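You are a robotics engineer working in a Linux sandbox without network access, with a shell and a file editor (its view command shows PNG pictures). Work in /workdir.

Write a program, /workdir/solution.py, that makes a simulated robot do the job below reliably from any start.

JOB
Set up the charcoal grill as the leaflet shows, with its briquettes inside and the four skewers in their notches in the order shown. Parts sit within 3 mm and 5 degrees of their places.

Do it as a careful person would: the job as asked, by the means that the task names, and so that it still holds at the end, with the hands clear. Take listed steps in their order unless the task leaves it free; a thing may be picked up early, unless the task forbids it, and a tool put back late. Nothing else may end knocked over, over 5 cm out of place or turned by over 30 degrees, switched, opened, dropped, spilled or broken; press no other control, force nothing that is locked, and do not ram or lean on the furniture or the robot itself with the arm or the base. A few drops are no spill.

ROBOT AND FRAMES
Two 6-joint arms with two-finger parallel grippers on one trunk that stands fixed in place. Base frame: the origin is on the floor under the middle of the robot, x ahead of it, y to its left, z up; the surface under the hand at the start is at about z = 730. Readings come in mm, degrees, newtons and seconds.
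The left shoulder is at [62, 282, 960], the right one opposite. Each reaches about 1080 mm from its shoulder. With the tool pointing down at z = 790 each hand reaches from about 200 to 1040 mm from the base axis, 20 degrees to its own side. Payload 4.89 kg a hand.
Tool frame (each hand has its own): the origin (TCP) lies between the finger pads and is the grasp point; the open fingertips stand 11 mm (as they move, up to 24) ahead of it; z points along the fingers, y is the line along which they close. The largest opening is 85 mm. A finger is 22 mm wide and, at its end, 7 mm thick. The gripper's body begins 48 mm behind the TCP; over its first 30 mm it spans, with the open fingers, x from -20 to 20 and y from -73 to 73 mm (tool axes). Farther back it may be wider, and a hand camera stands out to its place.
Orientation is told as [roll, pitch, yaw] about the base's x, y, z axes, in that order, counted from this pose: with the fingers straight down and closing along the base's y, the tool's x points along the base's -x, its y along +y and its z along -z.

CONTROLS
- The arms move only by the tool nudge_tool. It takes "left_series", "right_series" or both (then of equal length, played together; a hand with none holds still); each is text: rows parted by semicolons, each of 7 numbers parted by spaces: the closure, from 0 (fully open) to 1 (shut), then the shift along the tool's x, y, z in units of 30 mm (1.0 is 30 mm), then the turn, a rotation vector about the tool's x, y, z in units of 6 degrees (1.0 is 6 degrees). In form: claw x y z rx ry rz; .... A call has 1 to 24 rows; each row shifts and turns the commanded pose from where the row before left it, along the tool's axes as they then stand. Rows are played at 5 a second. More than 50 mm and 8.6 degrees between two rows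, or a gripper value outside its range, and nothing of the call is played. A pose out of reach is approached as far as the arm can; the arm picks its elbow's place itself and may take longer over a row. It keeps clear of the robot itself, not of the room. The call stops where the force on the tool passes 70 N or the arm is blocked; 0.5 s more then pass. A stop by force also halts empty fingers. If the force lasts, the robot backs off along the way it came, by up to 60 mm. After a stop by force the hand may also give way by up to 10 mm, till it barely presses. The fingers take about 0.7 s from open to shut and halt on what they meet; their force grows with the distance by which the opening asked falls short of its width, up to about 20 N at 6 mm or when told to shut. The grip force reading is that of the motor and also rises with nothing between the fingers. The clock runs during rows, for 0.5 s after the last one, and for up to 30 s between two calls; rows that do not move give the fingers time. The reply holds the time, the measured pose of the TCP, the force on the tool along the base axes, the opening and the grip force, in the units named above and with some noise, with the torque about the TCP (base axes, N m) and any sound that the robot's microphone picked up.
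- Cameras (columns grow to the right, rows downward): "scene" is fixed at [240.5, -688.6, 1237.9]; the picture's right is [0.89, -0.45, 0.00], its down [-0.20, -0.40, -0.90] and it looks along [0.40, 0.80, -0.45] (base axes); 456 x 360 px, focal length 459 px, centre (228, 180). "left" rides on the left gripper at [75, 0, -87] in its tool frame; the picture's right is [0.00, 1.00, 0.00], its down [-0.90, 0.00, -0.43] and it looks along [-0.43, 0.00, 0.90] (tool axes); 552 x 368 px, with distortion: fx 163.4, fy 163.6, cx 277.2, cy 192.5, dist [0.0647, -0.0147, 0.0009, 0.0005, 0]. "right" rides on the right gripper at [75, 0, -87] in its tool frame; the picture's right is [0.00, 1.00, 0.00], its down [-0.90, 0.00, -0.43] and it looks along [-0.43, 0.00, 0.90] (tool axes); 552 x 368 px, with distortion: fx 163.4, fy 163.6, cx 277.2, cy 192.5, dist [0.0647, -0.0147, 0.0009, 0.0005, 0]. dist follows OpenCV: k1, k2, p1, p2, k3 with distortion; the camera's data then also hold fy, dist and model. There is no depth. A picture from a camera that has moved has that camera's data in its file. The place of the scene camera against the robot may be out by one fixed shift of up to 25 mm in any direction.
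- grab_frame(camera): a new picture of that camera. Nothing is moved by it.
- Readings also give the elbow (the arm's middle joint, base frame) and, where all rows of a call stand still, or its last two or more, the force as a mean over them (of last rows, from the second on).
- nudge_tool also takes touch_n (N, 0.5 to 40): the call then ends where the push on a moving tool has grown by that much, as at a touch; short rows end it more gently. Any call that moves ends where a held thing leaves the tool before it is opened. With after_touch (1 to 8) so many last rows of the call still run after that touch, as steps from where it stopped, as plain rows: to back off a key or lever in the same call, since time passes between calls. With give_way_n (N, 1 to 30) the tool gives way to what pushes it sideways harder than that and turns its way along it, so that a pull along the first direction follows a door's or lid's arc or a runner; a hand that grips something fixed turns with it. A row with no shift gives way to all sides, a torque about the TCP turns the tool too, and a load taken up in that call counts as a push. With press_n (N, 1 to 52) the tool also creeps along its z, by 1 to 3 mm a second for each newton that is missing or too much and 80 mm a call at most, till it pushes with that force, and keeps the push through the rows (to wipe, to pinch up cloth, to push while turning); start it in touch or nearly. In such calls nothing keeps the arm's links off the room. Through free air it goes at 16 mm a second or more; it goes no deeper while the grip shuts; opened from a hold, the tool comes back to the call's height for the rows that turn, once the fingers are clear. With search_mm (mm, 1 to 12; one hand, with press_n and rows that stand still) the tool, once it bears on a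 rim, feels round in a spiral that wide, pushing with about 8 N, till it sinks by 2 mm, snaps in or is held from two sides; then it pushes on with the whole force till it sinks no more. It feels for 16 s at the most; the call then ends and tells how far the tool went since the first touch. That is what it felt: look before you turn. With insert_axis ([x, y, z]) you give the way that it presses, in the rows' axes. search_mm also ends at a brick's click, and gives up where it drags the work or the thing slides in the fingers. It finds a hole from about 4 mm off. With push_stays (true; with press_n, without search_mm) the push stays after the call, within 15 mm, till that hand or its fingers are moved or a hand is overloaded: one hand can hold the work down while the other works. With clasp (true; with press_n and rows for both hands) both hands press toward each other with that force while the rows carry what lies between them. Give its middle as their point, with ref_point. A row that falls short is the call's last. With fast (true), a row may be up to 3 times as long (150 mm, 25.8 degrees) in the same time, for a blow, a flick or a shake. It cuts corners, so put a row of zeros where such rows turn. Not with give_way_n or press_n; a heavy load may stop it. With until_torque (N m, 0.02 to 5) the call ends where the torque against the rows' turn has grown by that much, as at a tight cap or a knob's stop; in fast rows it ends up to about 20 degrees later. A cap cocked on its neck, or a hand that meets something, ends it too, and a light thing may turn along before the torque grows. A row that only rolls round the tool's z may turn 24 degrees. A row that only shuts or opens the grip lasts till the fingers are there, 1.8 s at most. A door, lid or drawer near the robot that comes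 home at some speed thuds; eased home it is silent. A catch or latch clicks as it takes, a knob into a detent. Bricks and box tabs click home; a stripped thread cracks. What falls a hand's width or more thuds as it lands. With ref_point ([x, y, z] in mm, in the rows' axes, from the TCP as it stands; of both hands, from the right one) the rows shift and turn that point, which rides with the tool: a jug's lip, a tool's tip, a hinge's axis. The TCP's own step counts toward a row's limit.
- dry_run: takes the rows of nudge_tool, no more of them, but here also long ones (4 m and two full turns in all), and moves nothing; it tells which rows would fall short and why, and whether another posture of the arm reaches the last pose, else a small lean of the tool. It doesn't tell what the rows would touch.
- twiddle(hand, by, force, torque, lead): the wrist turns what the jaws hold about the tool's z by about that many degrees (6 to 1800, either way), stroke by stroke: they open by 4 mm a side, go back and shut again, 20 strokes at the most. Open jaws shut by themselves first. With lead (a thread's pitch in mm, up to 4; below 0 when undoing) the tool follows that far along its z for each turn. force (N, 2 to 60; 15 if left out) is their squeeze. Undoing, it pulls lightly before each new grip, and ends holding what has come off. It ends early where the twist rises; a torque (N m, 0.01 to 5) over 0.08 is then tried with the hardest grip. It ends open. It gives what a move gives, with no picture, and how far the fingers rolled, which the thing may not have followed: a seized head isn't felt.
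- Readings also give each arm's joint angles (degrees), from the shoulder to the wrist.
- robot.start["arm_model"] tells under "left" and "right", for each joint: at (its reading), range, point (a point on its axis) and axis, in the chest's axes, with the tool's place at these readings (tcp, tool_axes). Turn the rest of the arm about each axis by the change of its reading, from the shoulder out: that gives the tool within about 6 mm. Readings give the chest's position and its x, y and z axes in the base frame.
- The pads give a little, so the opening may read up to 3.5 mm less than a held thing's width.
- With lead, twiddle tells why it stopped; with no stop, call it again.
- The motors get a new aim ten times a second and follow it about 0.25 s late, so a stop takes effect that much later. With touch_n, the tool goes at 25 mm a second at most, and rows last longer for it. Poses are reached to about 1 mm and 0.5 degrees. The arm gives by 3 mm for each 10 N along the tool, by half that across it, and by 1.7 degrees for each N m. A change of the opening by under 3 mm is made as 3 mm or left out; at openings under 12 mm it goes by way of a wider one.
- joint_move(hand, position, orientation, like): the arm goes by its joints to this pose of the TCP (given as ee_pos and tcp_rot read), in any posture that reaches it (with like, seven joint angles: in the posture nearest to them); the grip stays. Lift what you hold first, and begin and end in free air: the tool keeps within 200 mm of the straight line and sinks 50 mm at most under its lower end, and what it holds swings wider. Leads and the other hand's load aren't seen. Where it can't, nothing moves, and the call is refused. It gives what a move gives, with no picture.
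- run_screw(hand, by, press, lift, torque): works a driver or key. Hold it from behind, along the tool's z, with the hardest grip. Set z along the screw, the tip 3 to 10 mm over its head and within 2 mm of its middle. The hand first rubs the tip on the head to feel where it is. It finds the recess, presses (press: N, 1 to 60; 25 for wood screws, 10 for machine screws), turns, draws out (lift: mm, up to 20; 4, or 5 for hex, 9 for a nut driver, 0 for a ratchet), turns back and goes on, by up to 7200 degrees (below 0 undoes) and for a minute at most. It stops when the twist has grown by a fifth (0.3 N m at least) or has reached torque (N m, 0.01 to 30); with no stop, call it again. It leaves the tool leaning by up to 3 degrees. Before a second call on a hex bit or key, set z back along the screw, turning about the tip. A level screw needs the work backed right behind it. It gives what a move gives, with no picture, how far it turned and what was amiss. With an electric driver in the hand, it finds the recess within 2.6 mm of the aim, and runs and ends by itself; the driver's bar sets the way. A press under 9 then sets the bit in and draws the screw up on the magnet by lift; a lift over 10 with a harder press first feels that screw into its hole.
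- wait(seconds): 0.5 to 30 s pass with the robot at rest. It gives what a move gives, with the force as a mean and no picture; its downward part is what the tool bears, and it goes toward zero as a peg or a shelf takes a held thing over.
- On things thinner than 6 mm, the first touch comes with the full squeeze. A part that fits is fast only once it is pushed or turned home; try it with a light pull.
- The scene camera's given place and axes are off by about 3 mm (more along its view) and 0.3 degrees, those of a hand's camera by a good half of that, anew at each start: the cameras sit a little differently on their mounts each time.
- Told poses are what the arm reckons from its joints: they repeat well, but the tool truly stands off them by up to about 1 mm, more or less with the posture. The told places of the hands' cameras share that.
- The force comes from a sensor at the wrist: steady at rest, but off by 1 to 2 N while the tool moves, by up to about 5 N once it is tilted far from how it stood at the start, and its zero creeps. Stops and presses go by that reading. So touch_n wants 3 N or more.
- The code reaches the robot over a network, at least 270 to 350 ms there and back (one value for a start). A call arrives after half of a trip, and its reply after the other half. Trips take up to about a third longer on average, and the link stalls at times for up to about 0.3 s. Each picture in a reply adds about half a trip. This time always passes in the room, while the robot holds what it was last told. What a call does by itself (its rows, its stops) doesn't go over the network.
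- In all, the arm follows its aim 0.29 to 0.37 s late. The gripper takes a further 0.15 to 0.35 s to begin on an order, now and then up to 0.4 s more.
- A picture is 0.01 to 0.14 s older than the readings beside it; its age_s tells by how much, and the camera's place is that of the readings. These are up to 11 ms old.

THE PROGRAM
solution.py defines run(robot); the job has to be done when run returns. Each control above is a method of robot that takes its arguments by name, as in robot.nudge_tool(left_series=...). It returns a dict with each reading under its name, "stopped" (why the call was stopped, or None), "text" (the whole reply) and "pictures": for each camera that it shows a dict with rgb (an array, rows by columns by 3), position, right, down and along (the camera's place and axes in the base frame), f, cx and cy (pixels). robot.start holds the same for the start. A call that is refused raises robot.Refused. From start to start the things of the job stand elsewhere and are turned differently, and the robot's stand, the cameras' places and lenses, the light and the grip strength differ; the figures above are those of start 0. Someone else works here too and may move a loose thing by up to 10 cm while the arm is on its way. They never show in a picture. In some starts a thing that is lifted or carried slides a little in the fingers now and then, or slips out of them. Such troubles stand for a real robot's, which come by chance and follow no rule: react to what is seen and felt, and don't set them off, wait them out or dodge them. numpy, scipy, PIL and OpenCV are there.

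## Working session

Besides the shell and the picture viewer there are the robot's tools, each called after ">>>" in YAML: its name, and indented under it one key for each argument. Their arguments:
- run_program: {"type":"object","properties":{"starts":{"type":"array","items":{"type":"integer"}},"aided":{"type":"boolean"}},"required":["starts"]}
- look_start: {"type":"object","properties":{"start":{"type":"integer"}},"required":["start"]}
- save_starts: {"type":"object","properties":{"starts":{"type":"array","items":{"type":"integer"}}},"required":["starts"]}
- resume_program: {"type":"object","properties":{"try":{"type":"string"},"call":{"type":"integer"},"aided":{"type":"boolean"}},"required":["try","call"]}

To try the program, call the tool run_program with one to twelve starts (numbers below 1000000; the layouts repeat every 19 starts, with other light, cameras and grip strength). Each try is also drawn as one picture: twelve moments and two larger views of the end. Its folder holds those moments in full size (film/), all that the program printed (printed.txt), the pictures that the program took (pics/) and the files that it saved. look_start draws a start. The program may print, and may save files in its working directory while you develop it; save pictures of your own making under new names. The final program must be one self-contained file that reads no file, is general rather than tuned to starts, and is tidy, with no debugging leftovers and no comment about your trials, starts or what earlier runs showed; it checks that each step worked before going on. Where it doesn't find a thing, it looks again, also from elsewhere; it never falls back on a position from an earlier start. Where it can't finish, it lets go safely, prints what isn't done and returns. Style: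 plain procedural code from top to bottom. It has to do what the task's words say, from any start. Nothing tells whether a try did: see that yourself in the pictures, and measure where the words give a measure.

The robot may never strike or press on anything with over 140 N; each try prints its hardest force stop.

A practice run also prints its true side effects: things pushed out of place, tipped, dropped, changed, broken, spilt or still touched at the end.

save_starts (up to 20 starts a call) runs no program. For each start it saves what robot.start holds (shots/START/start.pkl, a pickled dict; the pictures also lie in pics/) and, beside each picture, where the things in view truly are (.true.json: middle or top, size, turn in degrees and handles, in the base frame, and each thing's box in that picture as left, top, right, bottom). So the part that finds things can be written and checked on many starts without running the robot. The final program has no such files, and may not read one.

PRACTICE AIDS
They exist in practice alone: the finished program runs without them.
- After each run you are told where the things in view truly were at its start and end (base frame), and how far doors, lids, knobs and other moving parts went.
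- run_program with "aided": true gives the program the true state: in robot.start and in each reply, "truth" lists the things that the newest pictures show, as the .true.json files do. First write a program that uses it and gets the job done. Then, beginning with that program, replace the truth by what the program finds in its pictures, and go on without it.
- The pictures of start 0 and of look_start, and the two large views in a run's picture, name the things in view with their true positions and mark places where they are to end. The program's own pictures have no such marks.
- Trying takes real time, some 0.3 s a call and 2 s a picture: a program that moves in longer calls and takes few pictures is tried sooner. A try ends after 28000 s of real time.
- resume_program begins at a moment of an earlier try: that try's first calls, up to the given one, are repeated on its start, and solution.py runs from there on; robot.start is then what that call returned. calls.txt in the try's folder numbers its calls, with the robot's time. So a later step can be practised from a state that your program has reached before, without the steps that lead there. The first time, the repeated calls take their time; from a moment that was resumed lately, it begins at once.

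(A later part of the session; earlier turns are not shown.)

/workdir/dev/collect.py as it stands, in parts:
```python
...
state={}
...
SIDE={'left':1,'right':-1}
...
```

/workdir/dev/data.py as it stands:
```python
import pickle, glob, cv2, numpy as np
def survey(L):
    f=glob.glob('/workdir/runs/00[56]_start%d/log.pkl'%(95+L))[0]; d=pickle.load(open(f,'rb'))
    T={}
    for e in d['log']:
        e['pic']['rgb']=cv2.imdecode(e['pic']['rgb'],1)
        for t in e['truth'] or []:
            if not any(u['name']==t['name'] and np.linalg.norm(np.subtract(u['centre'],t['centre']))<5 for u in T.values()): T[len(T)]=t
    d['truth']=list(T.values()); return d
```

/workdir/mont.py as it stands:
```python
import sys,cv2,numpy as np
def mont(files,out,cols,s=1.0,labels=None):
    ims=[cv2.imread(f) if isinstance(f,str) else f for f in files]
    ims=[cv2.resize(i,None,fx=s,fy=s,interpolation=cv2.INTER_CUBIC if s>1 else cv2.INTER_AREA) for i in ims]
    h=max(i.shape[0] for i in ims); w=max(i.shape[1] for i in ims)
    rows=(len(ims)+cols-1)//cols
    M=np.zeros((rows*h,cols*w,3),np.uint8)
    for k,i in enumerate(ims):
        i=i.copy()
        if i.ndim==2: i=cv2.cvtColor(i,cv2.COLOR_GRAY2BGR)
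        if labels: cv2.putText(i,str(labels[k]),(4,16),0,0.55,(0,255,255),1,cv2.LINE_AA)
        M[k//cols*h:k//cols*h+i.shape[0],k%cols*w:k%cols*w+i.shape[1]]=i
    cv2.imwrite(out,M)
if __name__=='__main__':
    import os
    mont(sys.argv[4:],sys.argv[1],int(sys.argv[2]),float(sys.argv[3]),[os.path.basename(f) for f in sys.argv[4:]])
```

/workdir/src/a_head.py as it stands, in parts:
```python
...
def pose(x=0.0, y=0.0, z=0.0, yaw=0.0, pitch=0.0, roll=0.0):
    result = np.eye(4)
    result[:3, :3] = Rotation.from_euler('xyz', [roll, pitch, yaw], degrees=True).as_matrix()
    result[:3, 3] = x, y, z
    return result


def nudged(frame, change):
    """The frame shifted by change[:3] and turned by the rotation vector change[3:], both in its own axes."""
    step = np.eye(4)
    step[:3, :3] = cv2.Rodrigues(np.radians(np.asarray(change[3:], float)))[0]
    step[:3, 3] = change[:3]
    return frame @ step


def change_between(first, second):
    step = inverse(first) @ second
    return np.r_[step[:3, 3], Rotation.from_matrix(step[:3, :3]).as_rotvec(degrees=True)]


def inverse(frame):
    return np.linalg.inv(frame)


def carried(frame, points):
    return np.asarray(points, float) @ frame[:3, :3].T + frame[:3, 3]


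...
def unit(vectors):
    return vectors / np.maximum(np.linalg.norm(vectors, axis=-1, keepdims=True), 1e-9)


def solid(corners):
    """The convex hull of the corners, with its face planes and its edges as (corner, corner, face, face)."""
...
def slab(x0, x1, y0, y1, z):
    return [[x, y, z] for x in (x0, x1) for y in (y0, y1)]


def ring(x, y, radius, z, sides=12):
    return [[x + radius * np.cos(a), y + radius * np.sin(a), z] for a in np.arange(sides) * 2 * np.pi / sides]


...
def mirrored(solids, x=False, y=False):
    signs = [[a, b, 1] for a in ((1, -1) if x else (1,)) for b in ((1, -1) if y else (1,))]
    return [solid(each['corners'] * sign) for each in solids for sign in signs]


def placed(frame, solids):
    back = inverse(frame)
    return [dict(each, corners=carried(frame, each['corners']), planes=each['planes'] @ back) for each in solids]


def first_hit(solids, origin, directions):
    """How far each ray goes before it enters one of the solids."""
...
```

View /workdir/tmp/a.png

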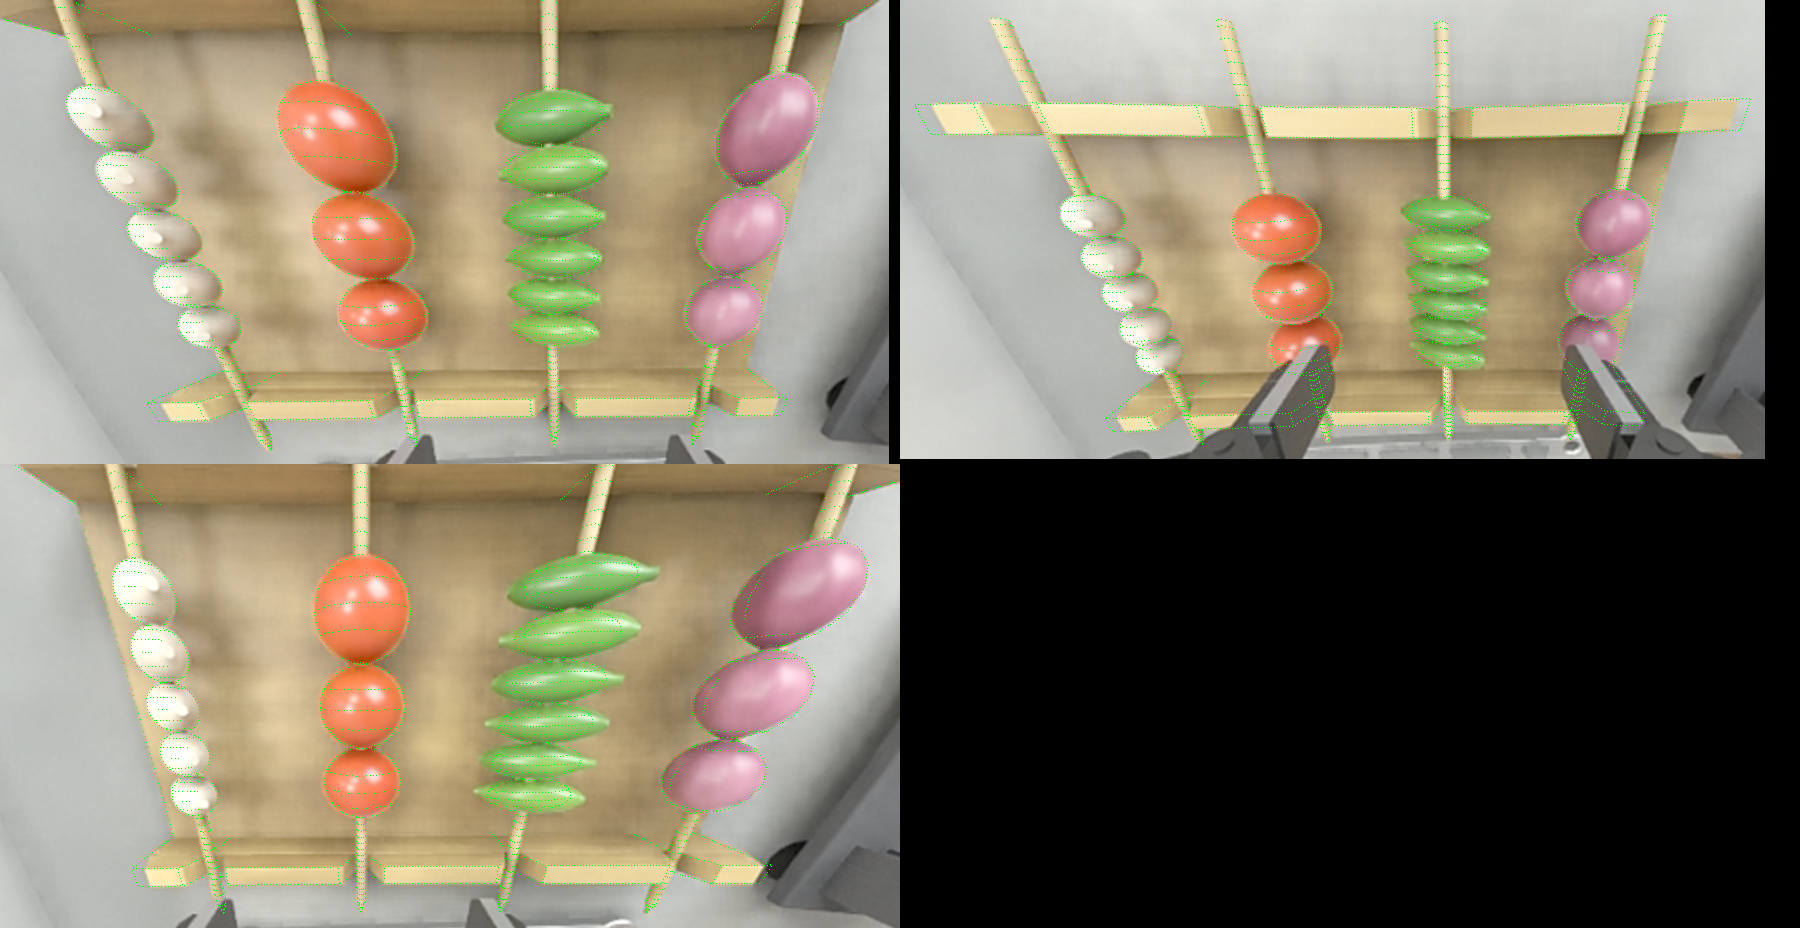

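```bash
cd /workdir && cat > src/b_parts.py <<'E'

# ---------------------------------------------------------------- the things on the table

def kind(solids, colour, spread, turns=(0, 180)):
    """A model. Its colour is (brightness, red over green, green over blue), as logarithms against the table's."""
    return {'solids': solids, 'colour': np.array(colour), 'spread': np.array(spread),
            'turns': [pose(yaw=turn) for turn in turns],
            'corners': np.vstack([each['corners'] for each in solids])}


def base_solids():
    post = [box(92.8, 108.66, 42.64, 58.53, 18.4, 89.3),
            solid(ring(100.1, 50, 4, 89.3) + ring(100.1, 50, 4, 101.4) + ring(100.1, 50, 2.83, 102.5)),
            solid(slab(85.2, 92.8, 55.67, 58.53, 18.4) + slab(85.2, 92.8, 55.67, 58.53, 86.6)
                  + slab(85.2, 92.8, 57.15, 58.53, 89.3)),
            solid(slab(85.2, 92.8, 41.65, 44.5, 18.4) + slab(85.2, 92.8, 41.65, 44.5, 86.6)
                  + slab(85.2, 92.8, 41.65, 43.03, 89.3)),
            solid(slab(105.8, 108.66, 35.2, 42.64, 18.4) + slab(105.8, 108.66, 35.2, 42.64, 86.6)
                  + slab(107.28, 108.66, 35.2, 42.64, 89.3)),
            solid(slab(91.64, 94.5, 35.2, 42.64, 18.4) + slab(91.64, 94.5, 35.2, 42.64, 86.6)
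                  + slab(91.64, 93.02, 35.2, 42.64, 89.3))]
    return ([box(-118, 118, -68, 68, 12.4, 18.4)] + mirrored(post, x=True, y=True)
            + mirrored([box(-70, 70, 39.3, 41.3, 18.4, 23)], y=True)
            + mirrored([box(81.5, 83.5, -28, 28, 18.4, 23)], x=True)
            + mirrored([solid(ring(100, 51, 10, 0, 8) + ring(100, 51, 10, 12.4, 8))], x=True, y=True))


def pan_solids():
    return ([box(-78, 78, -36, 36, 0, 1.5)] + mirrored([box(-75, 75, 36, 38, 0, 17.7)], y=True)
            + mirrored([box(78, 80, -33, 33, 0, 17.7)], x=True))


def grate_solids():
    return (mirrored([box(-79.3, 79.3, 30.7, 37.1, 5.4, 13.8)], y=True)
            + [box(x - 1.35, x + 1.35, -30.7, 30.7, 5.4, 18.8) for x in np.arange(-2.5, 3) * 31.3]
            + [box(-78, 78, y - 1.75, y + 1.75, 5.4, 9) for y in (-18, 0, 18)]
            + mirrored([box(67.5, 72.5, 28, 33, 0, 5.4)], x=True, y=True))


def briquette_solids():
    return [solid([[x, y, 11.7 + z] for x, z, _ in ring(0, 0, 13.5, 0, 6) for y in (-28, 28)])]


def rail_solids():
    teeth = [(x - 18.9, x + 18.9, x - 14.1, x + 14.1) for x in (-44, 0, 44)]
    teeth += [(69.2, 85.8, 74, 81.1), (-85.8, -69.2, -81.1, -74)]
    return ([box(-93.1, 93.1, -6.9, 6.9, 0, 5.8)]
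            + mirrored([solid(ring(100, 0, 9.8, 0, 16) + ring(100, 0, 9.8, 5.8, 16))], x=True)
            + [solid(slab(a, b, -1.9, 1.9, 5.8) + slab(c, d, -1.9, 1.9, 18)) for a, b, c, d in teeth])


def skewer_solids(pieces, pitch, along, across, high):
    """A stick along x, its point towards +x, with its food. The frame lies on the stick's axis."""
    stick = solid([[x, y, z] for y, z, _ in ring(0, 0, 2, 0, 10) for x in (-85, 78)] + [[85, 0, 0]])
    ball = np.array([[np.sin(a), y, z] for a in np.radians(np.arange(-78, 79, 26))
                     for y, z, _ in ring(0, 0, np.cos(a), 0, 14)])
    return [stick] + [solid(ball * [along, across, high] + [(i - (pieces - 1) / 2) * pitch, 0, 0]) for i in range(pieces)]


def rack_solids():
    return [box(-110, 110, -58, 58, 0, 8)] + mirrored([box(-110, 110, 6, 34, 8, 17.5), box(-110, 110, 46, 58, 8, 17.5)], y=True)


def tray_solids():
    teeth = [(x - 31, x + 31, x - 21, x + 21) for x in (-62, 0, 62)] + [(93, 115, 103, 115), (-115, -93, -115, -103)]
    side = [box(-115, 115, 56, 64, 6, 25)] + [solid(slab(a, b, 56, 64, 25) + slab(c, d, 56, 64, 37)) for a, b, c, d in teeth]
    return [box(-115, 115, -64, 64, 0, 6)] + mirrored(side, y=True)


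GREY = (0.45, 0.15, 0.15)
KINDS = {
    'base': kind(base_solids(), (-1.0, 0, -0.05), GREY),
    'pan': kind(pan_solids(), (0, 0, 0), (9, 0.15, 0.15)),
    'grate': kind(grate_solids(), (-1.0, 0, 0), GREY),
    'briquette': kind(briquette_solids(), (-1.3, 0, 0), GREY),
    'short wall': kind([box(-41.5, 41.5, -5, 5, 0, 70)], (-0.2, 0.6, 0.35), (0.7, 0.15, 0.2)),
    'long wall': kind([box(-91.5, 91.5, -5, 5, 0, 70)], (-0.2, 0.6, 0.35), (0.7, 0.15, 0.2)),
    'rail': kind(rail_solids(), (0, 0, 0), (9, 0.15, 0.15)),
    'tomato': kind(skewer_solids(3, 25.7, 12.9, 14.6, 14.6), (-0.4, 1.3, 0.6), (0.7, 0.4, 0.5), turns=(0,)),
    'shallot': kind(skewer_solids(3, 26, 12.8, 12.6, 12.4), (-0.3, 0.55, -0.3), (0.7, 0.25, 0.25), turns=(0,)),
    'garlic': kind(skewer_solids(5, 15, 7.7, 7.8, 7.8), (0.3, 0.07, 0.15), (0.35, 0.1, 0.15), turns=(0,)),
    'pepper': kind(skewer_solids(6, 12.4, 6.1, 15.6, 6.6), (-0.5, -0.5, 1.0), (0.7, 0.3, 0.5), turns=(0,)),
    'rack': kind(rack_solids(), (-0.5, 0.35, 0.5), (0.7, 0.15, 0.2)),
    'tray': kind(tray_solids(), (-0.2, 0.2, 0.7), (0.7, 0.12, 0.25)),
}

E
cat > src/c_camera.py <<'E'

# ---------------------------------------------------------------- the gripper and its camera

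CAMERA_MOUNT = pose(-75, 0, 87, pitch=-25.35) @ pose(yaw=90, roll=180)
# Edges of the left half of the fully open gripper, from which a camera's true mount is found.
GRIPPER_EDGES = np.array([
    [[-11.00, -44.49, -4.22], [-11.00, -44.44, 24.82]], [[11.05, -43.10, -4.03], [10.97, -43.02, 24.76]],
    [[-11.05, -48.26, 25.43], [-11.01, -43.94, 25.11]], [[-19.50, -30.11, 47.90], [-19.49, -22.33, 56.98]],
    [[-11.93, -14.26, 48.61], [-11.92, -8.47, 48.63]], [[-11.93, -5.75, 49.15], [-11.93, -0.60, 50.55]],
    [[-13.48, -73.15, 36.81], [-13.67, -69.82, 61.77]]])


def finger_reach(opening):
    """How far the fingertips stand ahead of the TCP."""
    return np.sqrt(57.5 ** 2 - (max(opening, 11.4) / 2 - 5.7) ** 2) - 33


def gripper_solids(opening):
    """The fingers and the palm, a little oversize."""
    y, tip = opening / 2, -finger_reach(opening)
    finger = [solid(slab(-12, 12, y - 1, y + 9, tip - 1) + slab(-12, 12, y - 1, y + 14, tip + 38)),
              solid(slab(-15, 15, y, y + 17, tip + 35) + slab(-15, 15, y, y + 35, tip + 44)
                    + slab(-15, 15, y, y + 35, tip + 58)),
              solid(slab(-21, 21, y, y + 16, tip + 37) + slab(-21, 21, y, y + 16, tip + 50) + slab(-21, 21, 5, 22, 83)),
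              solid(slab(-15, 15, y + 12, y + 36, tip + 50) + slab(-15, 15, 25, 72, 85))]
    return mirrored(finger, y=True) + [solid(slab(-14, 14, -24, 24, 47) + slab(-39, 39, -39, 39, 62) + slab(-39, 39, -39, 39, 95))]


def project(lens, points):
    """Pixels of points given in the camera's frame; points far outside the view land outside the picture."""
    depth = np.maximum(points[..., 2], 1e-3)
    x, y = points[..., 0] / depth, points[..., 1] / depth
    k1, k2, p1, p2, k3 = lens['dist']
    r2 = np.minimum(x * x + y * y, 4.3)
    scale = np.where(r2 < 4.3, 1 + r2 * (k1 + r2 * (k2 + r2 * k3)), 3)
    return np.stack([lens['cx'] + lens['f'] * (x * scale + 2 * p1 * x * y + p2 * (r2 + 2 * x * x)),
                     lens['cy'] + lens['fy'] * (y * scale + p1 * (r2 + 2 * y * y) + 2 * p2 * x * y)], -1)


def pixel_rays(lens, shape):
    """The ray of every second pixel, in the camera's frame."""
    rows, columns = np.mgrid[0:shape[0]:2, 0:shape[1]:2]
    matrix = np.array([[lens['f'], 0, lens['cx']], [0, lens['fy'], lens['cy']], [0, 0, 1]])
    flat = cv2.undistortPoints(np.stack([columns, rows], -1).reshape(-1, 1, 2).astype(float), matrix, np.array(lens['dist']))
    return unit(np.c_[flat[:, 0], np.ones(len(flat))]).reshape(*rows.shape, 3)


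def make_view(hand, picture, where, opening):
    """A picture with all that is needed to compare models with it; where is the hand's pose."""
    mount = state['mount'][hand]
    image = cv2.GaussianBlur(picture['rgb'].astype(np.float32), (0, 0), 0.6)
    lens = {key: picture[key] for key in ('f', 'fy', 'cx', 'cy', 'dist')}
    rays = pixel_rays(lens, image.shape)
    hidden = np.isfinite(first_hit(gripper_solids(opening), mount[:3, 3], rays.reshape(-1, 3) @ mount[:3, :3].T))
    free = cv2.resize(1 - hidden.reshape(rays.shape[:2]).astype(np.float32), image.shape[1::-1])
    free[:3] = free[-3:] = free[:, :3] = free[:, -3:] = 0
    red, green, blue = np.moveaxis(np.log(image + 6), 2, 0)
    tones = np.dstack([(red + green + blue) / 3, red - green, green - blue])
    seen = tones[free > 0.5]
    grey = seen[np.linalg.norm(seen[:, 1:] - state['white'].get(hand, np.median(seen[:, 1:], 0)), axis=1) < 0.1]
    table = np.r_[np.percentile(grey[:, 0], 65), np.median(grey[:, 1:], 0)]
    grain = np.median(np.linalg.norm(image[:200, 1:] - image[:200, :-1], axis=2)) / 1.73
    return {'hand': hand, 'where': where, 'mount': mount, 'camera': where @ mount, 'lens': lens, 'rays': rays, 'image': image,
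            'free': free, 'tones': (tones - table).astype(np.float32), 'table': table, 'grain': grain}


def sample(image, pixels):
    pixels = np.clip(pixels, -9, 9000).astype(np.float32)
    return cv2.remap(image, pixels[..., 0], pixels[..., 1], cv2.INTER_LINEAR)


def likeness(model, tones):
    return np.exp(-0.5 * np.minimum(((tones - model['colour']) / model['spread']) ** 4, 50).sum(-1))

E
cat > src/d_fit.py <<'E'

# ---------------------------------------------------------------- fitting a model's edges to pictures

def visible_edges(solids, eye, spacing, blockers=()):
    """Points and directions of the outlines and sharp edges seen from the eye, about spacing (radians) apart."""
    starts, ends = [], []
    for each in solids:
        planes, (a, b, f, g) = each['planes'], each['edges'].T
        front = planes[:, :3] @ eye + planes[:, 3] > 0
        sharp = (planes[f, :3] * planes[g, :3]).sum(1) < 0.45
        shown = (front[f] != front[g]) | (front[f] & sharp)
        starts.append(each['corners'][a[shown]])
        ends.append(each['corners'][b[shown]])
    starts, ends = np.vstack(starts), np.vstack(ends)
    shares = np.r_[0, np.cumsum(np.linalg.norm(unit(starts - eye) - unit(ends - eye), axis=1) / spacing + 1e-9)]
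    edge, along = np.divmod(np.interp(np.arange(0.5, shares[-1]), shares, np.arange(len(shares))), 1)
    edge = edge.astype(int)
    points = starts[edge] + along[:, None] * (ends - starts)[edge]
    clear = first_hit([*solids, *blockers], eye, unit(points - eye)) > np.linalg.norm(points - eye, axis=1) - 0.4
    return points[clear], unit(ends - starts)[edge[clear]]


def edge_profiles(view, to_camera, points, directions, offsets):
    """For edge points: how they shift across the edge with the model's pose, and the picture's contrast at offsets."""
    lens = view['lens']
    pixels = project(lens, carried(to_camera, points))
    along = unit(project(lens, carried(to_camera, points + 0.1 * directions)) - pixels)
    across = along[:, ::-1] * [1, -1]
    shifts = np.stack([((project(lens, carried(nudged(to_camera, 0.02 * step), points)) - pixels) * across).sum(1) / 0.02
                       for step in np.eye(6)], 1)
    lines = pixels[:, None] + offsets[None, :, None] * across[:, None]
    contrast = sum(sample(view['image'], lines + side * along[:, None] + 0.6 * across[:, None])
                   - sample(view['image'], lines + side * along[:, None] - 0.6 * across[:, None]) for side in (-1, 0, 1))
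    return shifts, np.linalg.norm(contrast, axis=2) / 6.24 / (1.5 + view['grain']), lines


def align(shifts, contrast, offsets, slack, centre, widely):
    """The change of pose that brings the edge points onto the strongest contrast, and the share that then lies on some."""
    rows, step = np.arange(len(shifts)), offsets[1] - offsets[0]
    strength = contrast ** 2 / (1 + contrast ** 2)
    inner = contrast[:, 1:-1]
    peak = (inner >= contrast[:, :-2]) & (inner > contrast[:, 2:]) & (inner > 0.7)
    bend = np.minimum(contrast[:, :-2] - 2 * inner + contrast[:, 2:], -1e-6)
    peak_at = offsets[1:-1] + step * np.clip(0.5 * (contrast[:, :-2] - contrast[:, 2:]) / bend, -0.5, 0.5)
    change = np.zeros(6)
    if widely:
        ridges = (peak * (0.7 * strength[:, 1:-1] + 0.3 * inner / (inner + 5))).astype(np.float32)
        random = np.random.default_rng(0)
        for share in (1.0, 0.35, 0.12):
            width = max(0.7, np.median(np.abs(shifts) @ slack) * share / 6) / step
            reach = np.arange(-int(2 * width), int(2 * width) + 1)
            hills = np.max([np.roll(ridges, k, 1) * np.exp(-0.5 * (k / width) ** 2) for k in reach], 0)
            trials = np.vstack([change, change + share * slack * random.uniform(-1, 1, (1200, 6))])
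            columns = np.clip(np.rint((trials @ shifts.T - offsets[1]) / step).astype(int), 0, hills.shape[1] - 1)
            scores = hills[rows, columns].mean(1) - 0.01 * (((trials - centre) / slack) ** 2).sum(1)
            change = trials[scores.argmax()]
    for width in (1.2, 0.8, 0.6, 0.5, 0.5, 0.5):
        misses = peak_at - (shifts @ change)[:, None]
        merit = peak * strength[:, 1:-1] * np.sqrt(inner) / (1 + (misses / width) ** 2)
        nearest = merit.argmax(1)
        miss = misses[rows, nearest]
        weight = (peak * strength[:, 1:-1])[rows, nearest] / (1 + (miss / width) ** 2) ** 2
        weighted = shifts.T * weight * min(2.0, 600 / len(rows))
        change = change + np.linalg.solve(weighted @ shifts + np.diag(slack ** -2.0), weighted @ miss + (centre - change) / slack ** 2)
    return change, np.mean(peak[rows, nearest] & (np.abs(miss) < 0.9))


def fit_edges(edges_seen, guess, views, slack):
    """Fits a pose, within about the slack (three shifts, three turns, in its own axes), to the views.

    edges_seen(frame, eye) gives a model's edge points and directions. Returns the pose and the share of edges found.
    """
    frame, slack, found = guess, np.array(slack, float), 0.0
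    for widely in (True, False):
        tracks = []
        for view in views:
            to_camera = inverse(view['camera']) @ frame
            points, directions = edges_seen(frame, inverse(to_camera)[:3, 3])
            shown = sample(view['free'], project(view['lens'], carried(to_camera, points))[None])[0] > 0.9 if len(points) else []
            if np.sum(shown) >= 8:
                tracks.append((view, to_camera, points[shown], directions[shown]))
        if not tracks:
            return guess, 0.0
        probe = np.vstack([edge_profiles(*track, np.zeros(1))[0] for track in tracks])
        reach = min(45, np.percentile(np.linalg.norm(probe * slack, axis=1), 90)) + 3 if widely else 3
        offsets = np.arange(-reach, reach + 0.1, 0.4)
        shifts, contrast, _ = map(np.vstack, zip(*[edge_profiles(*track, offsets) for track in tracks]))
        change, found = align(shifts, contrast, offsets, slack, change_between(frame, guess), widely)
        frame = nudged(frame, change)
    return frame, found


def fit(name, guess, views, slack, blockers=()):
    spacing = 0.012 * np.sqrt(len(views))
    return fit_edges(lambda frame, eye: visible_edges(KINDS[name]['solids'], eye, spacing, placed(inverse(frame), blockers)),
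                     guess, views, slack)


def colour_share(name, frame, views, blockers=()):
    """How much of what should show the thing in the views has its colour."""
    model, shares = KINDS[name], []
    for view in views:
        to_model = inverse(frame) @ view['camera']
        eye, rays = to_model[:3, 3], view['rays'] @ to_model[:3, :3].T
        widest = (unit(model['corners'] - eye) @ unit(-eye)).min()
        near = (rays @ unit(-eye) > widest) & (view['free'][::2, ::2] > 0.9)
        depth = first_hit(model['solids'], eye, rays[near])
        hit = np.isfinite(depth)
        shown = depth[hit] < first_hit(placed(inverse(frame), blockers), eye, rays[near][hit])
        shares.extend(likeness(model, view['tones'][::2, ::2][near][hit][shown]))
    return np.mean(shares) if len(shares) > 5 else 0.0


def calibrate_camera(views):
    """The camera's mount, from where the fully open fingers show in its pictures."""
    edges = np.vstack([GRIPPER_EDGES, GRIPPER_EDGES * [1, -1, 1]])
    edges = carried(inverse(CAMERA_MOUNT), edges)
    points = np.vstack([edges[:, 0] + share * (edges[:, 1] - edges[:, 0]) for share in np.arange(0.05, 1, 0.1)])
    directions = np.tile(unit(edges[:, 1] - edges[:, 0]), (10, 1))
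    bare = [dict(view, camera=np.eye(4), free=np.ones_like(view['free']), grain=view['grain'] - 0.7) for view in views]
    offset, found = fit_edges(lambda frame, eye: (points, directions), np.eye(4), bare, [5, 5, 5, 0.2, 0.2, 0.2])
    return CAMERA_MOUNT @ inverse(offset), found

E
cat > dev/lab.py <<'E'
import sys, glob, time, os
sys.path[:0]=['/workdir','/workdir/dev']
from data import *
from mont import mont
for f in sorted(glob.glob('/workdir/src/[a-y]_*.py')): exec(compile(open(f).read(),f,'exec'))
np.set_printoptions(precision=2,suppress=True,linewidth=160)
NAMES={'grill base':'base','ash pan':'pan','fire grate':'grate','charcoal briquette':'briquette','long clay wall':'long wall','short clay wall':'short wall','notched rail':'rail','tomato skewer':'tomato','shallot skewer':'shallot','garlic skewer':'garlic','pepper skewer':'pepper'}
def tpose(t):
    n=NAMES.get(t['name'],t['name']); x,y,z=t['centre']
    if n in('tomato','shallot','garlic','pepper'): return n,pose(x,y,z,t['yaw']+90)
    return n,pose(x,y,t['foot_top_z'][0],t['yaw'])
def overlay(view,items,scale=2,g=0.7,crop=True,mask=False):
    im=cv2.resize((255*(np.clip(view['image'],0,255)[...,::-1]/255.)**g).astype(np.uint8),None,fx=scale,fy=scale,interpolation=cv2.INTER_CUBIC); Q=[]
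    for k,(n,f) in enumerate(items):
        tc=inverse(view['camera'])@f; P,_=visible_edges(KINDS[n]['solids'] if isinstance(n,str) else n,inverse(tc)[:3,3],0.012/scale*2)
        q=np.round((project(view['lens'],carried(tc,P))+.5)*scale-.5).astype(int); ok=(q[:,0]>=0)&(q[:,0]<im.shape[1])&(q[:,1]>=0)&(q[:,1]<im.shape[0])
        im[q[ok,1],q[ok,0]]=[(0,255,0),(255,0,255),(0,255,255),(255,255,0)][k%4]; Q.append(q[ok])
    if mask:
        m=cv2.resize(view['free'],im.shape[1::-1])>0.5; im[m^cv2.erode(m.astype(np.uint8),np.ones((3,3))).astype(bool)]=(0,0,255)
    if crop and Q and len(np.vstack(Q)):
        Q=np.vstack(Q); lo=np.maximum(Q.min(0)-20,0); hi=Q.max(0)+20; im=im[lo[1]:hi[1],lo[0]:hi[0]]
    return im
def survey_views(L,calib=True):
    d=survey(L); state.update(mount={h:CAMERA_MOUNT for h in SIDE},white={}); info={}
    mk=lambda e:dict(make_view(e['hand'],e['pic'],e['H'],85),tag=e['tag'])
    for h in SIDE:
        V=[mk(e) for e in d['log'] if e['hand']==h]
        state['white'][h]=np.median([v['table'][1:] for v in V],0)
        if calib: state['mount'][h],info[h]=calibrate_camera(V[1:])
    d['views']=[mk(e) for e in d['log']]; d['info']=info; return d
E
cat > t.py <<'E'
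from dev.lab import *
print(CAMERA_MOUNT)
ims=[]
for L in range(19):
    t=time.time(); d=survey_views(L)
    for h in SIDE:
        V=[v for v in d['views'] if v['hand']==h]
        one=np.array([change_between(CAMERA_MOUNT,calibrate_camera([v])[0]) for v in V])
        print(L,h,change_between(CAMERA_MOUNT,state['mount'][h]),'%.2f'%d['info'][h],'sd',one.std(0),'grain %.2f'%V[0]['grain'])
    if L<2: ims.append(overlay(d['views'][5],[tpose(t) for t in d['truth']],crop=False,mask=True))
mont(ims,'tmp/a.png',1)
E
time python t.py
```

```text
[[  0.     0.9    0.43 -75.  ]
 [  1.    -0.    -0.     0.  ]
 [  0.     0.43  -0.9   87.  ]
 [  0.     0.     0.     1.  ]]
0 left [-0.45 -1.17 -0.97 -0.16  0.11 -0.05] 0.98 sd [0.03 0.03 0.02 0.02 0.02 0.01] grain 1.01
0 right [ 0.85  0.57  2.59  0.05  0.07 -0.01] 0.98 sd [0.02 0.01 0.01 0.01 0.01 0.01] grain 0.73
1 left [-0.77 -0.16 -0.69 -0.14 -0.06 -0.16] 0.97 sd [0.02 0.02 0.02 0.01 0.01 0.  ] grain 0.65
1 right [-0.61  1.69  3.82 -0.14  0.11  0.05] 0.97 sd [0.04 0.02 0.02 0.01 0.03 0.02] grain 1.03
2 left [ 0.    0.64 -2.12 -0.04  0.16  0.12] 0.97 sd [0.03 0.02 0.02 0.01 0.01 0.02] grain 1.26
2 right [-1.68  1.6  -1.59 -0.04 -0.    0.13] 0.95 sd [0.03 0.04 0.04 0.03 0.02 0.02] grain 0.91
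3 left [ 0.38 -1.39 -6.42 -0.1   0.01  0.03] 0.97 sd [0.07 0.02 0.02 0.02 0.03 0.01] grain 1.17
3 right [-0.31 -0.14  2.41  0.07  0.11 -0.04] 0.97 sd [0.03 0.02 0.03 0.02 0.02 0.01] grain 0.81
4 left [-0.16 -1.05 -1.28 -0.03  0.06  0.15] 0.98 sd [0.02 0.02 0.02 0.02 0.01 0.02] grain 0.88
4 right [ 0.61 -0.34  0.49 -0.05  0.12  0.07] 0.97 sd [0.02 0.04 0.02 0.03 0.02 0.01] grain 0.80
5 left [-0.06  0.53 -1.47 -0.06  0.17 -0.02] 0.96 sd [0.01 0.02 0.01 0.02 0.01 0.01] grain 1.27
5 right [ 0.42  0.39  2.61 -0.02  0.13 -0.13] 0.97 sd [0.03 0.03 0.03 0.03 0.02 0.01] grain 1.02
6 left [ 0.65 -0.07 -1.51 -0.14  0.22  0.21] 0.97 sd [0.02 0.05 0.02 0.03 0.02 0.02] grain 0.99
6 right [ 2.22 -0.69 -1.24  0.02  0.17 -0.18] 0.98 sd [0.04 0.02 0.02 0.01 0.02 0.01] grain 1.29
7 left [-0.34  1.82 -1.78  0.08 -0.04  0.06] 0.97 sd [0.02 0.01 0.01 0.01 0.01 0.01] grain 1.01
7 right [-1.04 -0.63  0.1   0.04  0.01  0.05] 0.98 sd [0.01 0.01 0.01 0.01 0.01 0.01] grain 0.83
8 left [ 0.99 -0.61 -0.51 -0.04  0.06  0.13] 0.96 sd [0.03 0.03 0.02 0.02 0.02 0.02] grain 0.78
8 right [ 0.65 -0.22  1.16 -0.22  0.12  0.06] 0.97 sd [0.04 0.04 0.03 0.03 0.03 0.01] grain 1.22
9 left [-0.63  0.85 -2.28  0.01  0.2  -0.09] 0.98 sd [0.03 0.01 0.01 0.01 0.01 0.01] grain 0.65
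9 right [ 1.68  0.04  0.69 -0.04  0.16 -0.26] 0.97 sd [0.03 0.03 0.03 0.02 0.01 0.02] grain 1.41
10 left [-0.32 -0.75  3.35 -0.25  0.04  0.2 ] 0.98 sd [0.03 0.02 0.02 0.01 0.02 0.02] grain 0.82
10 right [-0.73 -0.16  1.2   0.14  0.06  0.02] 0.98 sd [0.01 0.02 0.01 0.01 0.01 0.01] grain 1.36
11 left [-1.49 -0.15  2.49 -0.06  0.12  0.18] 0.97 sd [0.03 0.02 0.02 0.02 0.02 0.01] grain 0.74
11 right [-0.24 -1.11 -1.37 -0.07  0.01 -0.07] 0.97 sd [0.03 0.05 0.03 0.04 0.02 0.01] grain 1.00
12 left [ 0.77  0.14 -0.91 -0.14  0.17  0.01] 0.98 sd [0.03 0.03 0.02 0.02 0.01 0.01] grain 0.78
12 right [-1.43  0.76 -1.71 -0.03  0.04 -0.05] 0.98 sd [0.01 0.02 0.01 0.01 0.01 0.01] grain 0.83
13 left [-0.53  1.64 -1.65 -0.09  0.2   0.14] 0.98 sd [0.02 0.02 0.02 0.01 0.01 0.01] grain 0.70
13 right [ 0.76 -2.41  2.44  0.14  0.22 -0.16] 0.97 sd [0.06 0.02 0.04 0.02 0.02 0.02] grain 0.82
14 left [ 0.91 -0.73 -2.42 -0.09  0.06 -0.16] 0.97 sd [0.02 0.01 0.01 0.01 0.02 0.01] grain 1.27
14 right [-0.08 -0.97  0.28  0.1   0.16 -0.08] 0.98 sd [0.02 0.01 0.02 0.01 0.01 0.01] grain 0.69
15 left [-0.15 -0.17 -2.01 -0.13  0.17  0.02] 0.98 sd [0.02 0.02 0.01 0.01 0.01 0.01] grain 0.76
15 right [ 0.23 -1.32 -0.63  0.17  0.36  0.08] 0.98 sd [0.03 0.02 0.01 0.02 0.01 0.01] grain 0.90
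16 left [ 0.23 -0.11 -1.12  0.01  0.02 -0.09] 0.98 sd [0.03 0.02 0.01 0.02 0.01 0.  ] grain 0.78
16 right [-0.49  1.06  2.45 -0.13 -0.1  -0.03] 0.98 sd [0.02 0.03 0.03 0.03 0.02 0.02] grain 1.19
17 left [ 0.01 -0.67  0.74 -0.07  0.16 -0.14] 0.98 sd [0.03 0.02 0.02 0.02 0.02 0.01] grain 0.63
17 right [-0.08 -2.29 -4.27 -0.07  0.1   0.07] 0.98 sd [0.03 0.02 0.02 0.01 0.02 0.01] grain 0.62
18 left [-0.74  1.54 -0.52 -0.15 -0.   -0.03] 0.98 sd [0.03 0.01 0.01 0.01 0.02 0.01] grain 0.73
18 right [-0.03 -0.72 -1.85  0.17  0.08 -0.05] 0.97 sd [0.02 0.03 0.02 0.01 0.01 0.01] grain 0.63
real	1m0.289s
user	1m58.440s
sys	0m0.794s
```

View /workdir/tmp/a.png

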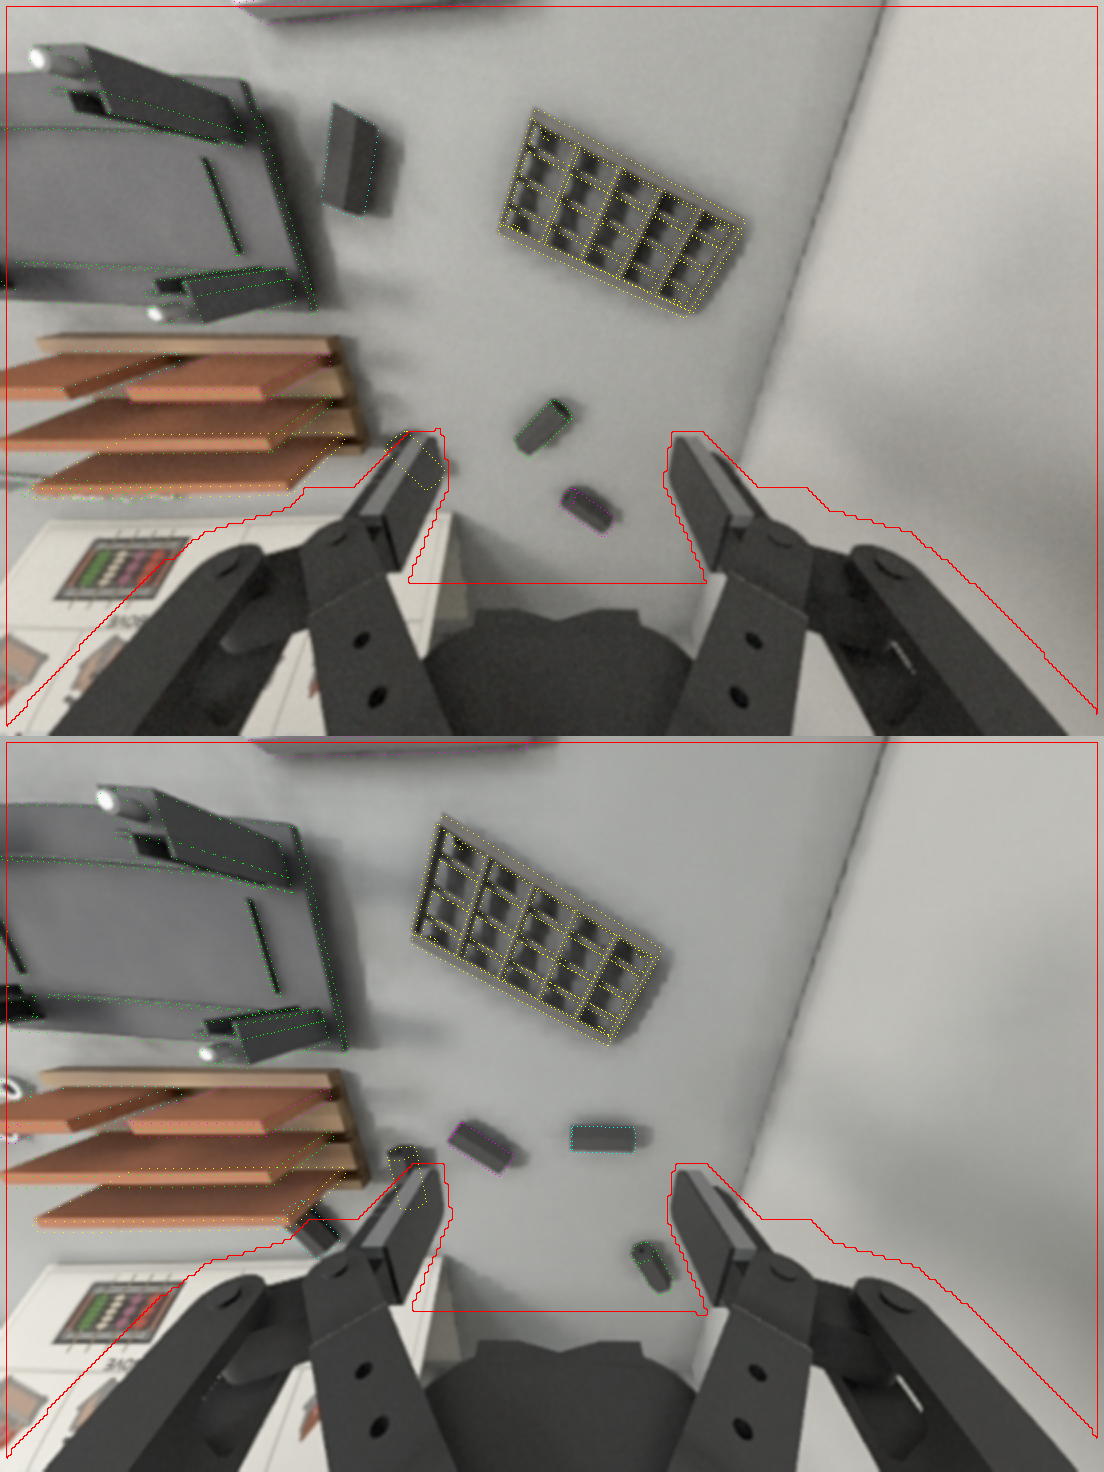

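```bash
cd /workdir && sed -i 's/\[5, 5, 5, 0.2, 0.2, 0.2\]/[5, 5, 9, 0.2, 0.2, 0.2]/' src/c_camera.py src/d_fit.py && cat > src/e_search.py <<'E'

# ---------------------------------------------------------------- searching the table

CELL = 2.0


def plan_view(views, bounds, height, model):
    """The views laid onto a level plane: per cell the edge direction (angle doubled, two layers) and the model's colour."""
    x0, x1, y0, y1 = bounds
    y, x = np.mgrid[y0:y1:CELL, x0:x1:CELL]
    points = np.dstack([x, y, np.full_like(x, height)])
    layers, weights = np.zeros((*x.shape, 3), np.float32), np.full(x.shape, 1e-4, np.float32)
    for view in views:
        seen = carried(inverse(view['camera']), points)
        pixels = project(view['lens'], seen)
        steepness = (view['camera'][2, 3] - height) / np.linalg.norm(seen, axis=2)
        weight = cv2.erode((sample(view['free'], pixels) > 0.9).astype(np.float32), np.ones((3, 3))) * steepness ** 6
        tones = sample(view['tones'], pixels)
        smooth = cv2.GaussianBlur(tones * np.float32([1, 0.5, 0.5]), (0, 0), 0.5)
        dy, dx = np.gradient(smooth, axis=(0, 1))
        power = (dx * dx + dy * dy).sum(2) + 0.04 ** 2
        edges = np.dstack([(dx * dx - dy * dy).sum(2) / power, 2 * (dx * dy).sum(2) / power])
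        layers += weight[..., None] * np.dstack([edges, likeness(model, tones)])
        weights += weight
    return layers / weights[..., None]


def stencil(solids):
    """What plan_view shows of the solids, as weights for its three layers, and the height at which it shows best."""
    points, directions = visible_edges(solids, np.array([3.0, 2.0, 1e4]), 1e-4)
    level = np.median(points[:, 2])
    near = np.abs(points[:, 2] - level) < 8
    half = int(np.linalg.norm(points[:, :2], axis=1).max() / CELL) + 8
    doubled = -(directions[near, 0] + 1j * directions[near, 1]) ** 2
    edges = np.zeros((2 * half + 1, 2 * half + 1, 2), np.float32)
    columns, rows = (np.rint(points[near, :2] / CELL).astype(int) + half).T
    edges[rows, columns] = np.c_[doubled.real, doubled.imag]
    edges = cv2.GaussianBlur(edges, (0, 0), 0.8)
    inside = np.zeros(edges.shape[:2], np.uint8)
    for each in solids:
        cv2.fillConvexPoly(inside, cv2.convexHull(np.rint(each['corners'][:, :2] / CELL + half).astype(np.int32)), 1)
    around = cv2.dilate(inside, np.ones((11, 11))) - cv2.dilate(inside, np.ones((3, 3)))
    colour = inside / inside.sum() - around / around.sum()
    return np.dstack([edges / np.linalg.norm(edges, axis=2).sum(), colour]).astype(np.float32), level


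def likely_places(name, rest, views, bounds, count):
    """The best matches of a thing within the bounds; rest gives its height and how it lies, before it is turned."""
    weights, level = stencil(placed(rest, KINDS[name]['solids']))
    margin = weights.shape[0] // 2
    wider = np.array(bounds) + CELL * margin * np.array([-1, 1, -1, 1])
    layers = cv2.split(plan_view(views, wider, level, KINDS[name]))
    yaws = np.arange(-90, 90, 3)
    scores = []
    for yaw in yaws:
        a, b, colour = cv2.split(cv2.warpAffine(weights, cv2.getRotationMatrix2D((margin, margin), -float(yaw), 1), weights.shape[:2]))
        cos, sin = np.float32([np.cos(np.radians(2 * yaw)), np.sin(np.radians(2 * yaw))])
        turned = (a * cos - b * sin, a * sin + b * cos, colour)
        scores.append(sum(cv2.matchTemplate(layer, part, cv2.TM_CCORR) for layer, part in zip(layers, turned)))
    best, best_yaw = np.max(scores, 0), yaws[np.argmax(scores, 0)]
    rows, columns = np.nonzero(best == cv2.dilate(best, np.ones((11, 11))))
    order = np.argsort(-best[rows, columns])[:count]
    return [(pose(bounds[0] + CELL * c, bounds[2] + CELL * r, 0, best_yaw[r, c]) @ rest, best[r, c])
            for r, c in zip(rows[order], columns[order])]


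def nearest_views(views, frame, count=4):
    return sorted(views, key=lambda view: np.linalg.norm(view['camera'][:3, 3] - frame[:3, 3])
                  + 200 * (1 - sample(view['free'], project(view['lens'], carried(inverse(view['camera']) @ frame, [[[0, 0, 10]]])))[0, 0]))[:count]

E
cat > t.py <<'E'
from dev.lab import *
REST={'short wall':738,'long wall':738,'tomato':758,'shallot':758,'garlic':758,'pepper':758}
N={'briquette':5,'short wall':2,'long wall':2,'rail':2}
for L in map(int,sys.argv[1:]):
    d=survey_views(L); F,W=d['F']+(50 if L==3 else 0),d['W']; V=[v for v in d['views'] if v['tag']=='survey']; T=[tpose(t) for t in d['truth']]
    for n in KINDS:
        t=time.time(); k=N.get(n,1)
        C=likely_places(n,pose(z=REST.get(n,730)),V,(F+20,F+600,W-950,W-20),k+2); t1=time.time()-t; s=''
        for f,sc in C:
            vs=nearest_views(V,f); g,q=fit(n,f,vs,[5,5,1,.3,.3,4]); c=colour_share(n,g,vs)
            e=[change_between(p,g) for m,p in T if m==n]; e=[change_between(p@S,g) for m,p in T if m==n for S in (np.eye(4),pose(yaw=180))]
            e=min(e,key=lambda e:np.abs(e).sum()) if e else None
            s+=' | %.2f %.2f %.2f %s'%(sc,q,c,'?' if e is None else '-' if np.abs(e).max()>12 else np.round(e[[0,1,2,5]],1))
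        print(L,n,'%.1f %.1f'%(t1,time.time()-t),s)
E
time python t.py 0 3
```

```text
0 base 1.2 2.0  | 1.00 0.76 0.73 [ 0.1  1.2 -0.4  0. ] | 0.66 0.37 0.65 - | 0.60 0.22 0.29 -
0 pan 1.1 1.2  | 0.69 0.65 1.00 [-0.7 -1.1 -0.4  0. ] | 0.66 0.51 1.00 - | 0.60 0.39 0.95 -
0 grate 1.0 1.3  | 0.71 0.76 0.86 [-1.5  1.1  0.2  0.5] | 0.56 0.55 0.78 - | 0.55 0.61 0.69 -
0 briquette 0.8 0.9  | 1.58 0.88 0.92 [-1.4 -1.6 -0.9  0.6] | 1.47 0.98 0.84 [-0.9  1.  -1.4 -0.8] | 1.39 0.84 0.77 [-0.5 -1.2 -0.7  0.1] | 1.29 0.94 0.87 [-0.9  1.  -0.7 -0. ] | 1.22 0.65 0.85 - | 1.08 0.89 0.46 [-0.9  1.3 -1.  -0.3] | 0.96 0.62 0.67 -
0 short wall 1.2 1.3  | 1.51 0.73 0.49 - | 1.49 0.75 0.47 - | 1.44 0.86 0.70 [ 0.4 -0.9 -1.6 -0.2] | 1.41 0.81 0.39 -
0 long wall 1.5 1.7  | 1.45 0.84 0.48 [-0.4 -1.2 -1.7  0.1] | 1.32 0.85 0.41 [-0.1  0.4 -2.2  0. ] | 1.10 0.70 0.64 - | 0.68 0.50 0.04 -
0 rail 1.2 1.5  | 0.72 0.47 0.98 - | 0.72 0.47 0.97 - | 0.53 0.55 0.53 - | 0.51 0.50 0.52 -
0 tomato 1.5 1.6  | 0.94 0.91 0.49 [-1.3 -0.2 -0.6 -0.4] | 0.49 0.75 0.39 - | 0.48 0.62 0.38 -
0 shallot 1.2 1.4  | 1.03 0.82 0.62 [-2.2 -0.  -0.7  0.2] | 0.60 0.59 0.47 - | 0.59 0.60 0.45 -
0 garlic 1.5 1.7  | 0.94 0.85 0.45 ? | 0.58 0.74 0.71 ? | 0.56 0.61 0.58 ?
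0 pepper 1.2 1.4  | 0.92 0.64 0.59 ? | 0.29 0.39 0.00 ? | 0.29 0.34 0.00 ?
0 rack 1.7 2.1  | 0.86 0.53 0.29 ? | 0.75 0.51 0.25 ? | 0.67 0.46 0.25 ?
0 tray 1.8 2.3  | 0.65 0.73 0.13 ? | 0.51 0.43 0.01 ? | 0.48 0.54 0.10 ?
3 base 1.2 2.2  | 1.02 0.66 0.75 [-0.3  0.7 -0.6 -0.4] | 0.85 0.39 0.62 - | 0.83 0.40 0.70 -
3 pan 1.2 1.3  | 0.67 0.43 0.79 - | 0.65 0.41 0.80 - | 0.65 0.46 1.00 -
3 grate 1.2 1.5  | 0.63 0.68 0.82 [-1.1  0.6  0.3 -0.1] | 0.46 0.60 0.68 - | 0.41 0.61 0.74 -
3 briquette 0.8 1.0  | 1.62 0.87 0.90 [ 1.2 -0.4 -1.8 -0.1] | 1.56 0.90 0.90 [ 0.  -0.3 -0.9  0.7] | 1.40 0.87 0.81 [-0.6 -0.7 -1.7 -0.6] | 1.38 0.87 0.81 [ 0.7  0.8 -1.8 -0.5] | 1.26 0.76 0.61 [-1.   0.1 -0.8  0.3] | 0.94 0.51 0.59 - | 0.94 0.49 0.58 -
3 short wall 1.2 1.3  | 1.37 0.65 0.80 [-0.2  0.4 -1.   0.4] | 1.36 0.71 0.77 [-1.4  0.4 -1.8  0.2] | 1.34 0.62 0.56 - | 1.33 0.50 0.60 -
3 long wall 1.6 1.7  | 1.39 0.61 0.58 [ 0.2  1.  -1.   0.1] | 1.27 0.69 0.44 [-1.2  1.1 -0.8  0.2] | 1.09 0.58 0.73 - | 0.63 0.41 0.00 -
3 rail 1.3 1.6  | 0.64 0.40 0.70 - | 0.64 0.38 0.68 - | 0.48 0.44 0.47 - | 0.47 0.46 0.49 -
3 tomato 1.6 1.8  | 0.93 0.85 0.46 [-1.1 -1.1 -1.   0.3] | 0.50 0.63 0.31 - | 0.50 0.60 0.37 -
3 shallot 1.3 1.5  | 0.98 0.82 0.64 [-2.3 -1.4 -0.8  0.2] | 0.63 0.69 0.46 - | 0.54 0.55 0.44 -
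3 garlic 1.7 1.9  | 0.76 0.84 0.56 [-1.5 -1.3 -1.6  0.3] | 0.55 0.75 0.51 - | 0.54 0.46 0.63 -
3 pepper 1.3 1.5  | 0.91 0.64 0.59 ? | 0.33 0.43 0.08 ? | 0.30 0.36 0.00 ?
3 rack 1.7 2.1  | 0.82 0.52 0.36 ? | 0.52 0.34 0.25 ? | 0.51 0.39 0.21 ?
3 tray 1.8 2.3  | 0.70 0.55 0.22 ? | 0.55 0.47 0.18 ? | 0.49 0.45 0.20 ?
real	0m48.896s
user	1m3.690s
sys	0m0.618s
```

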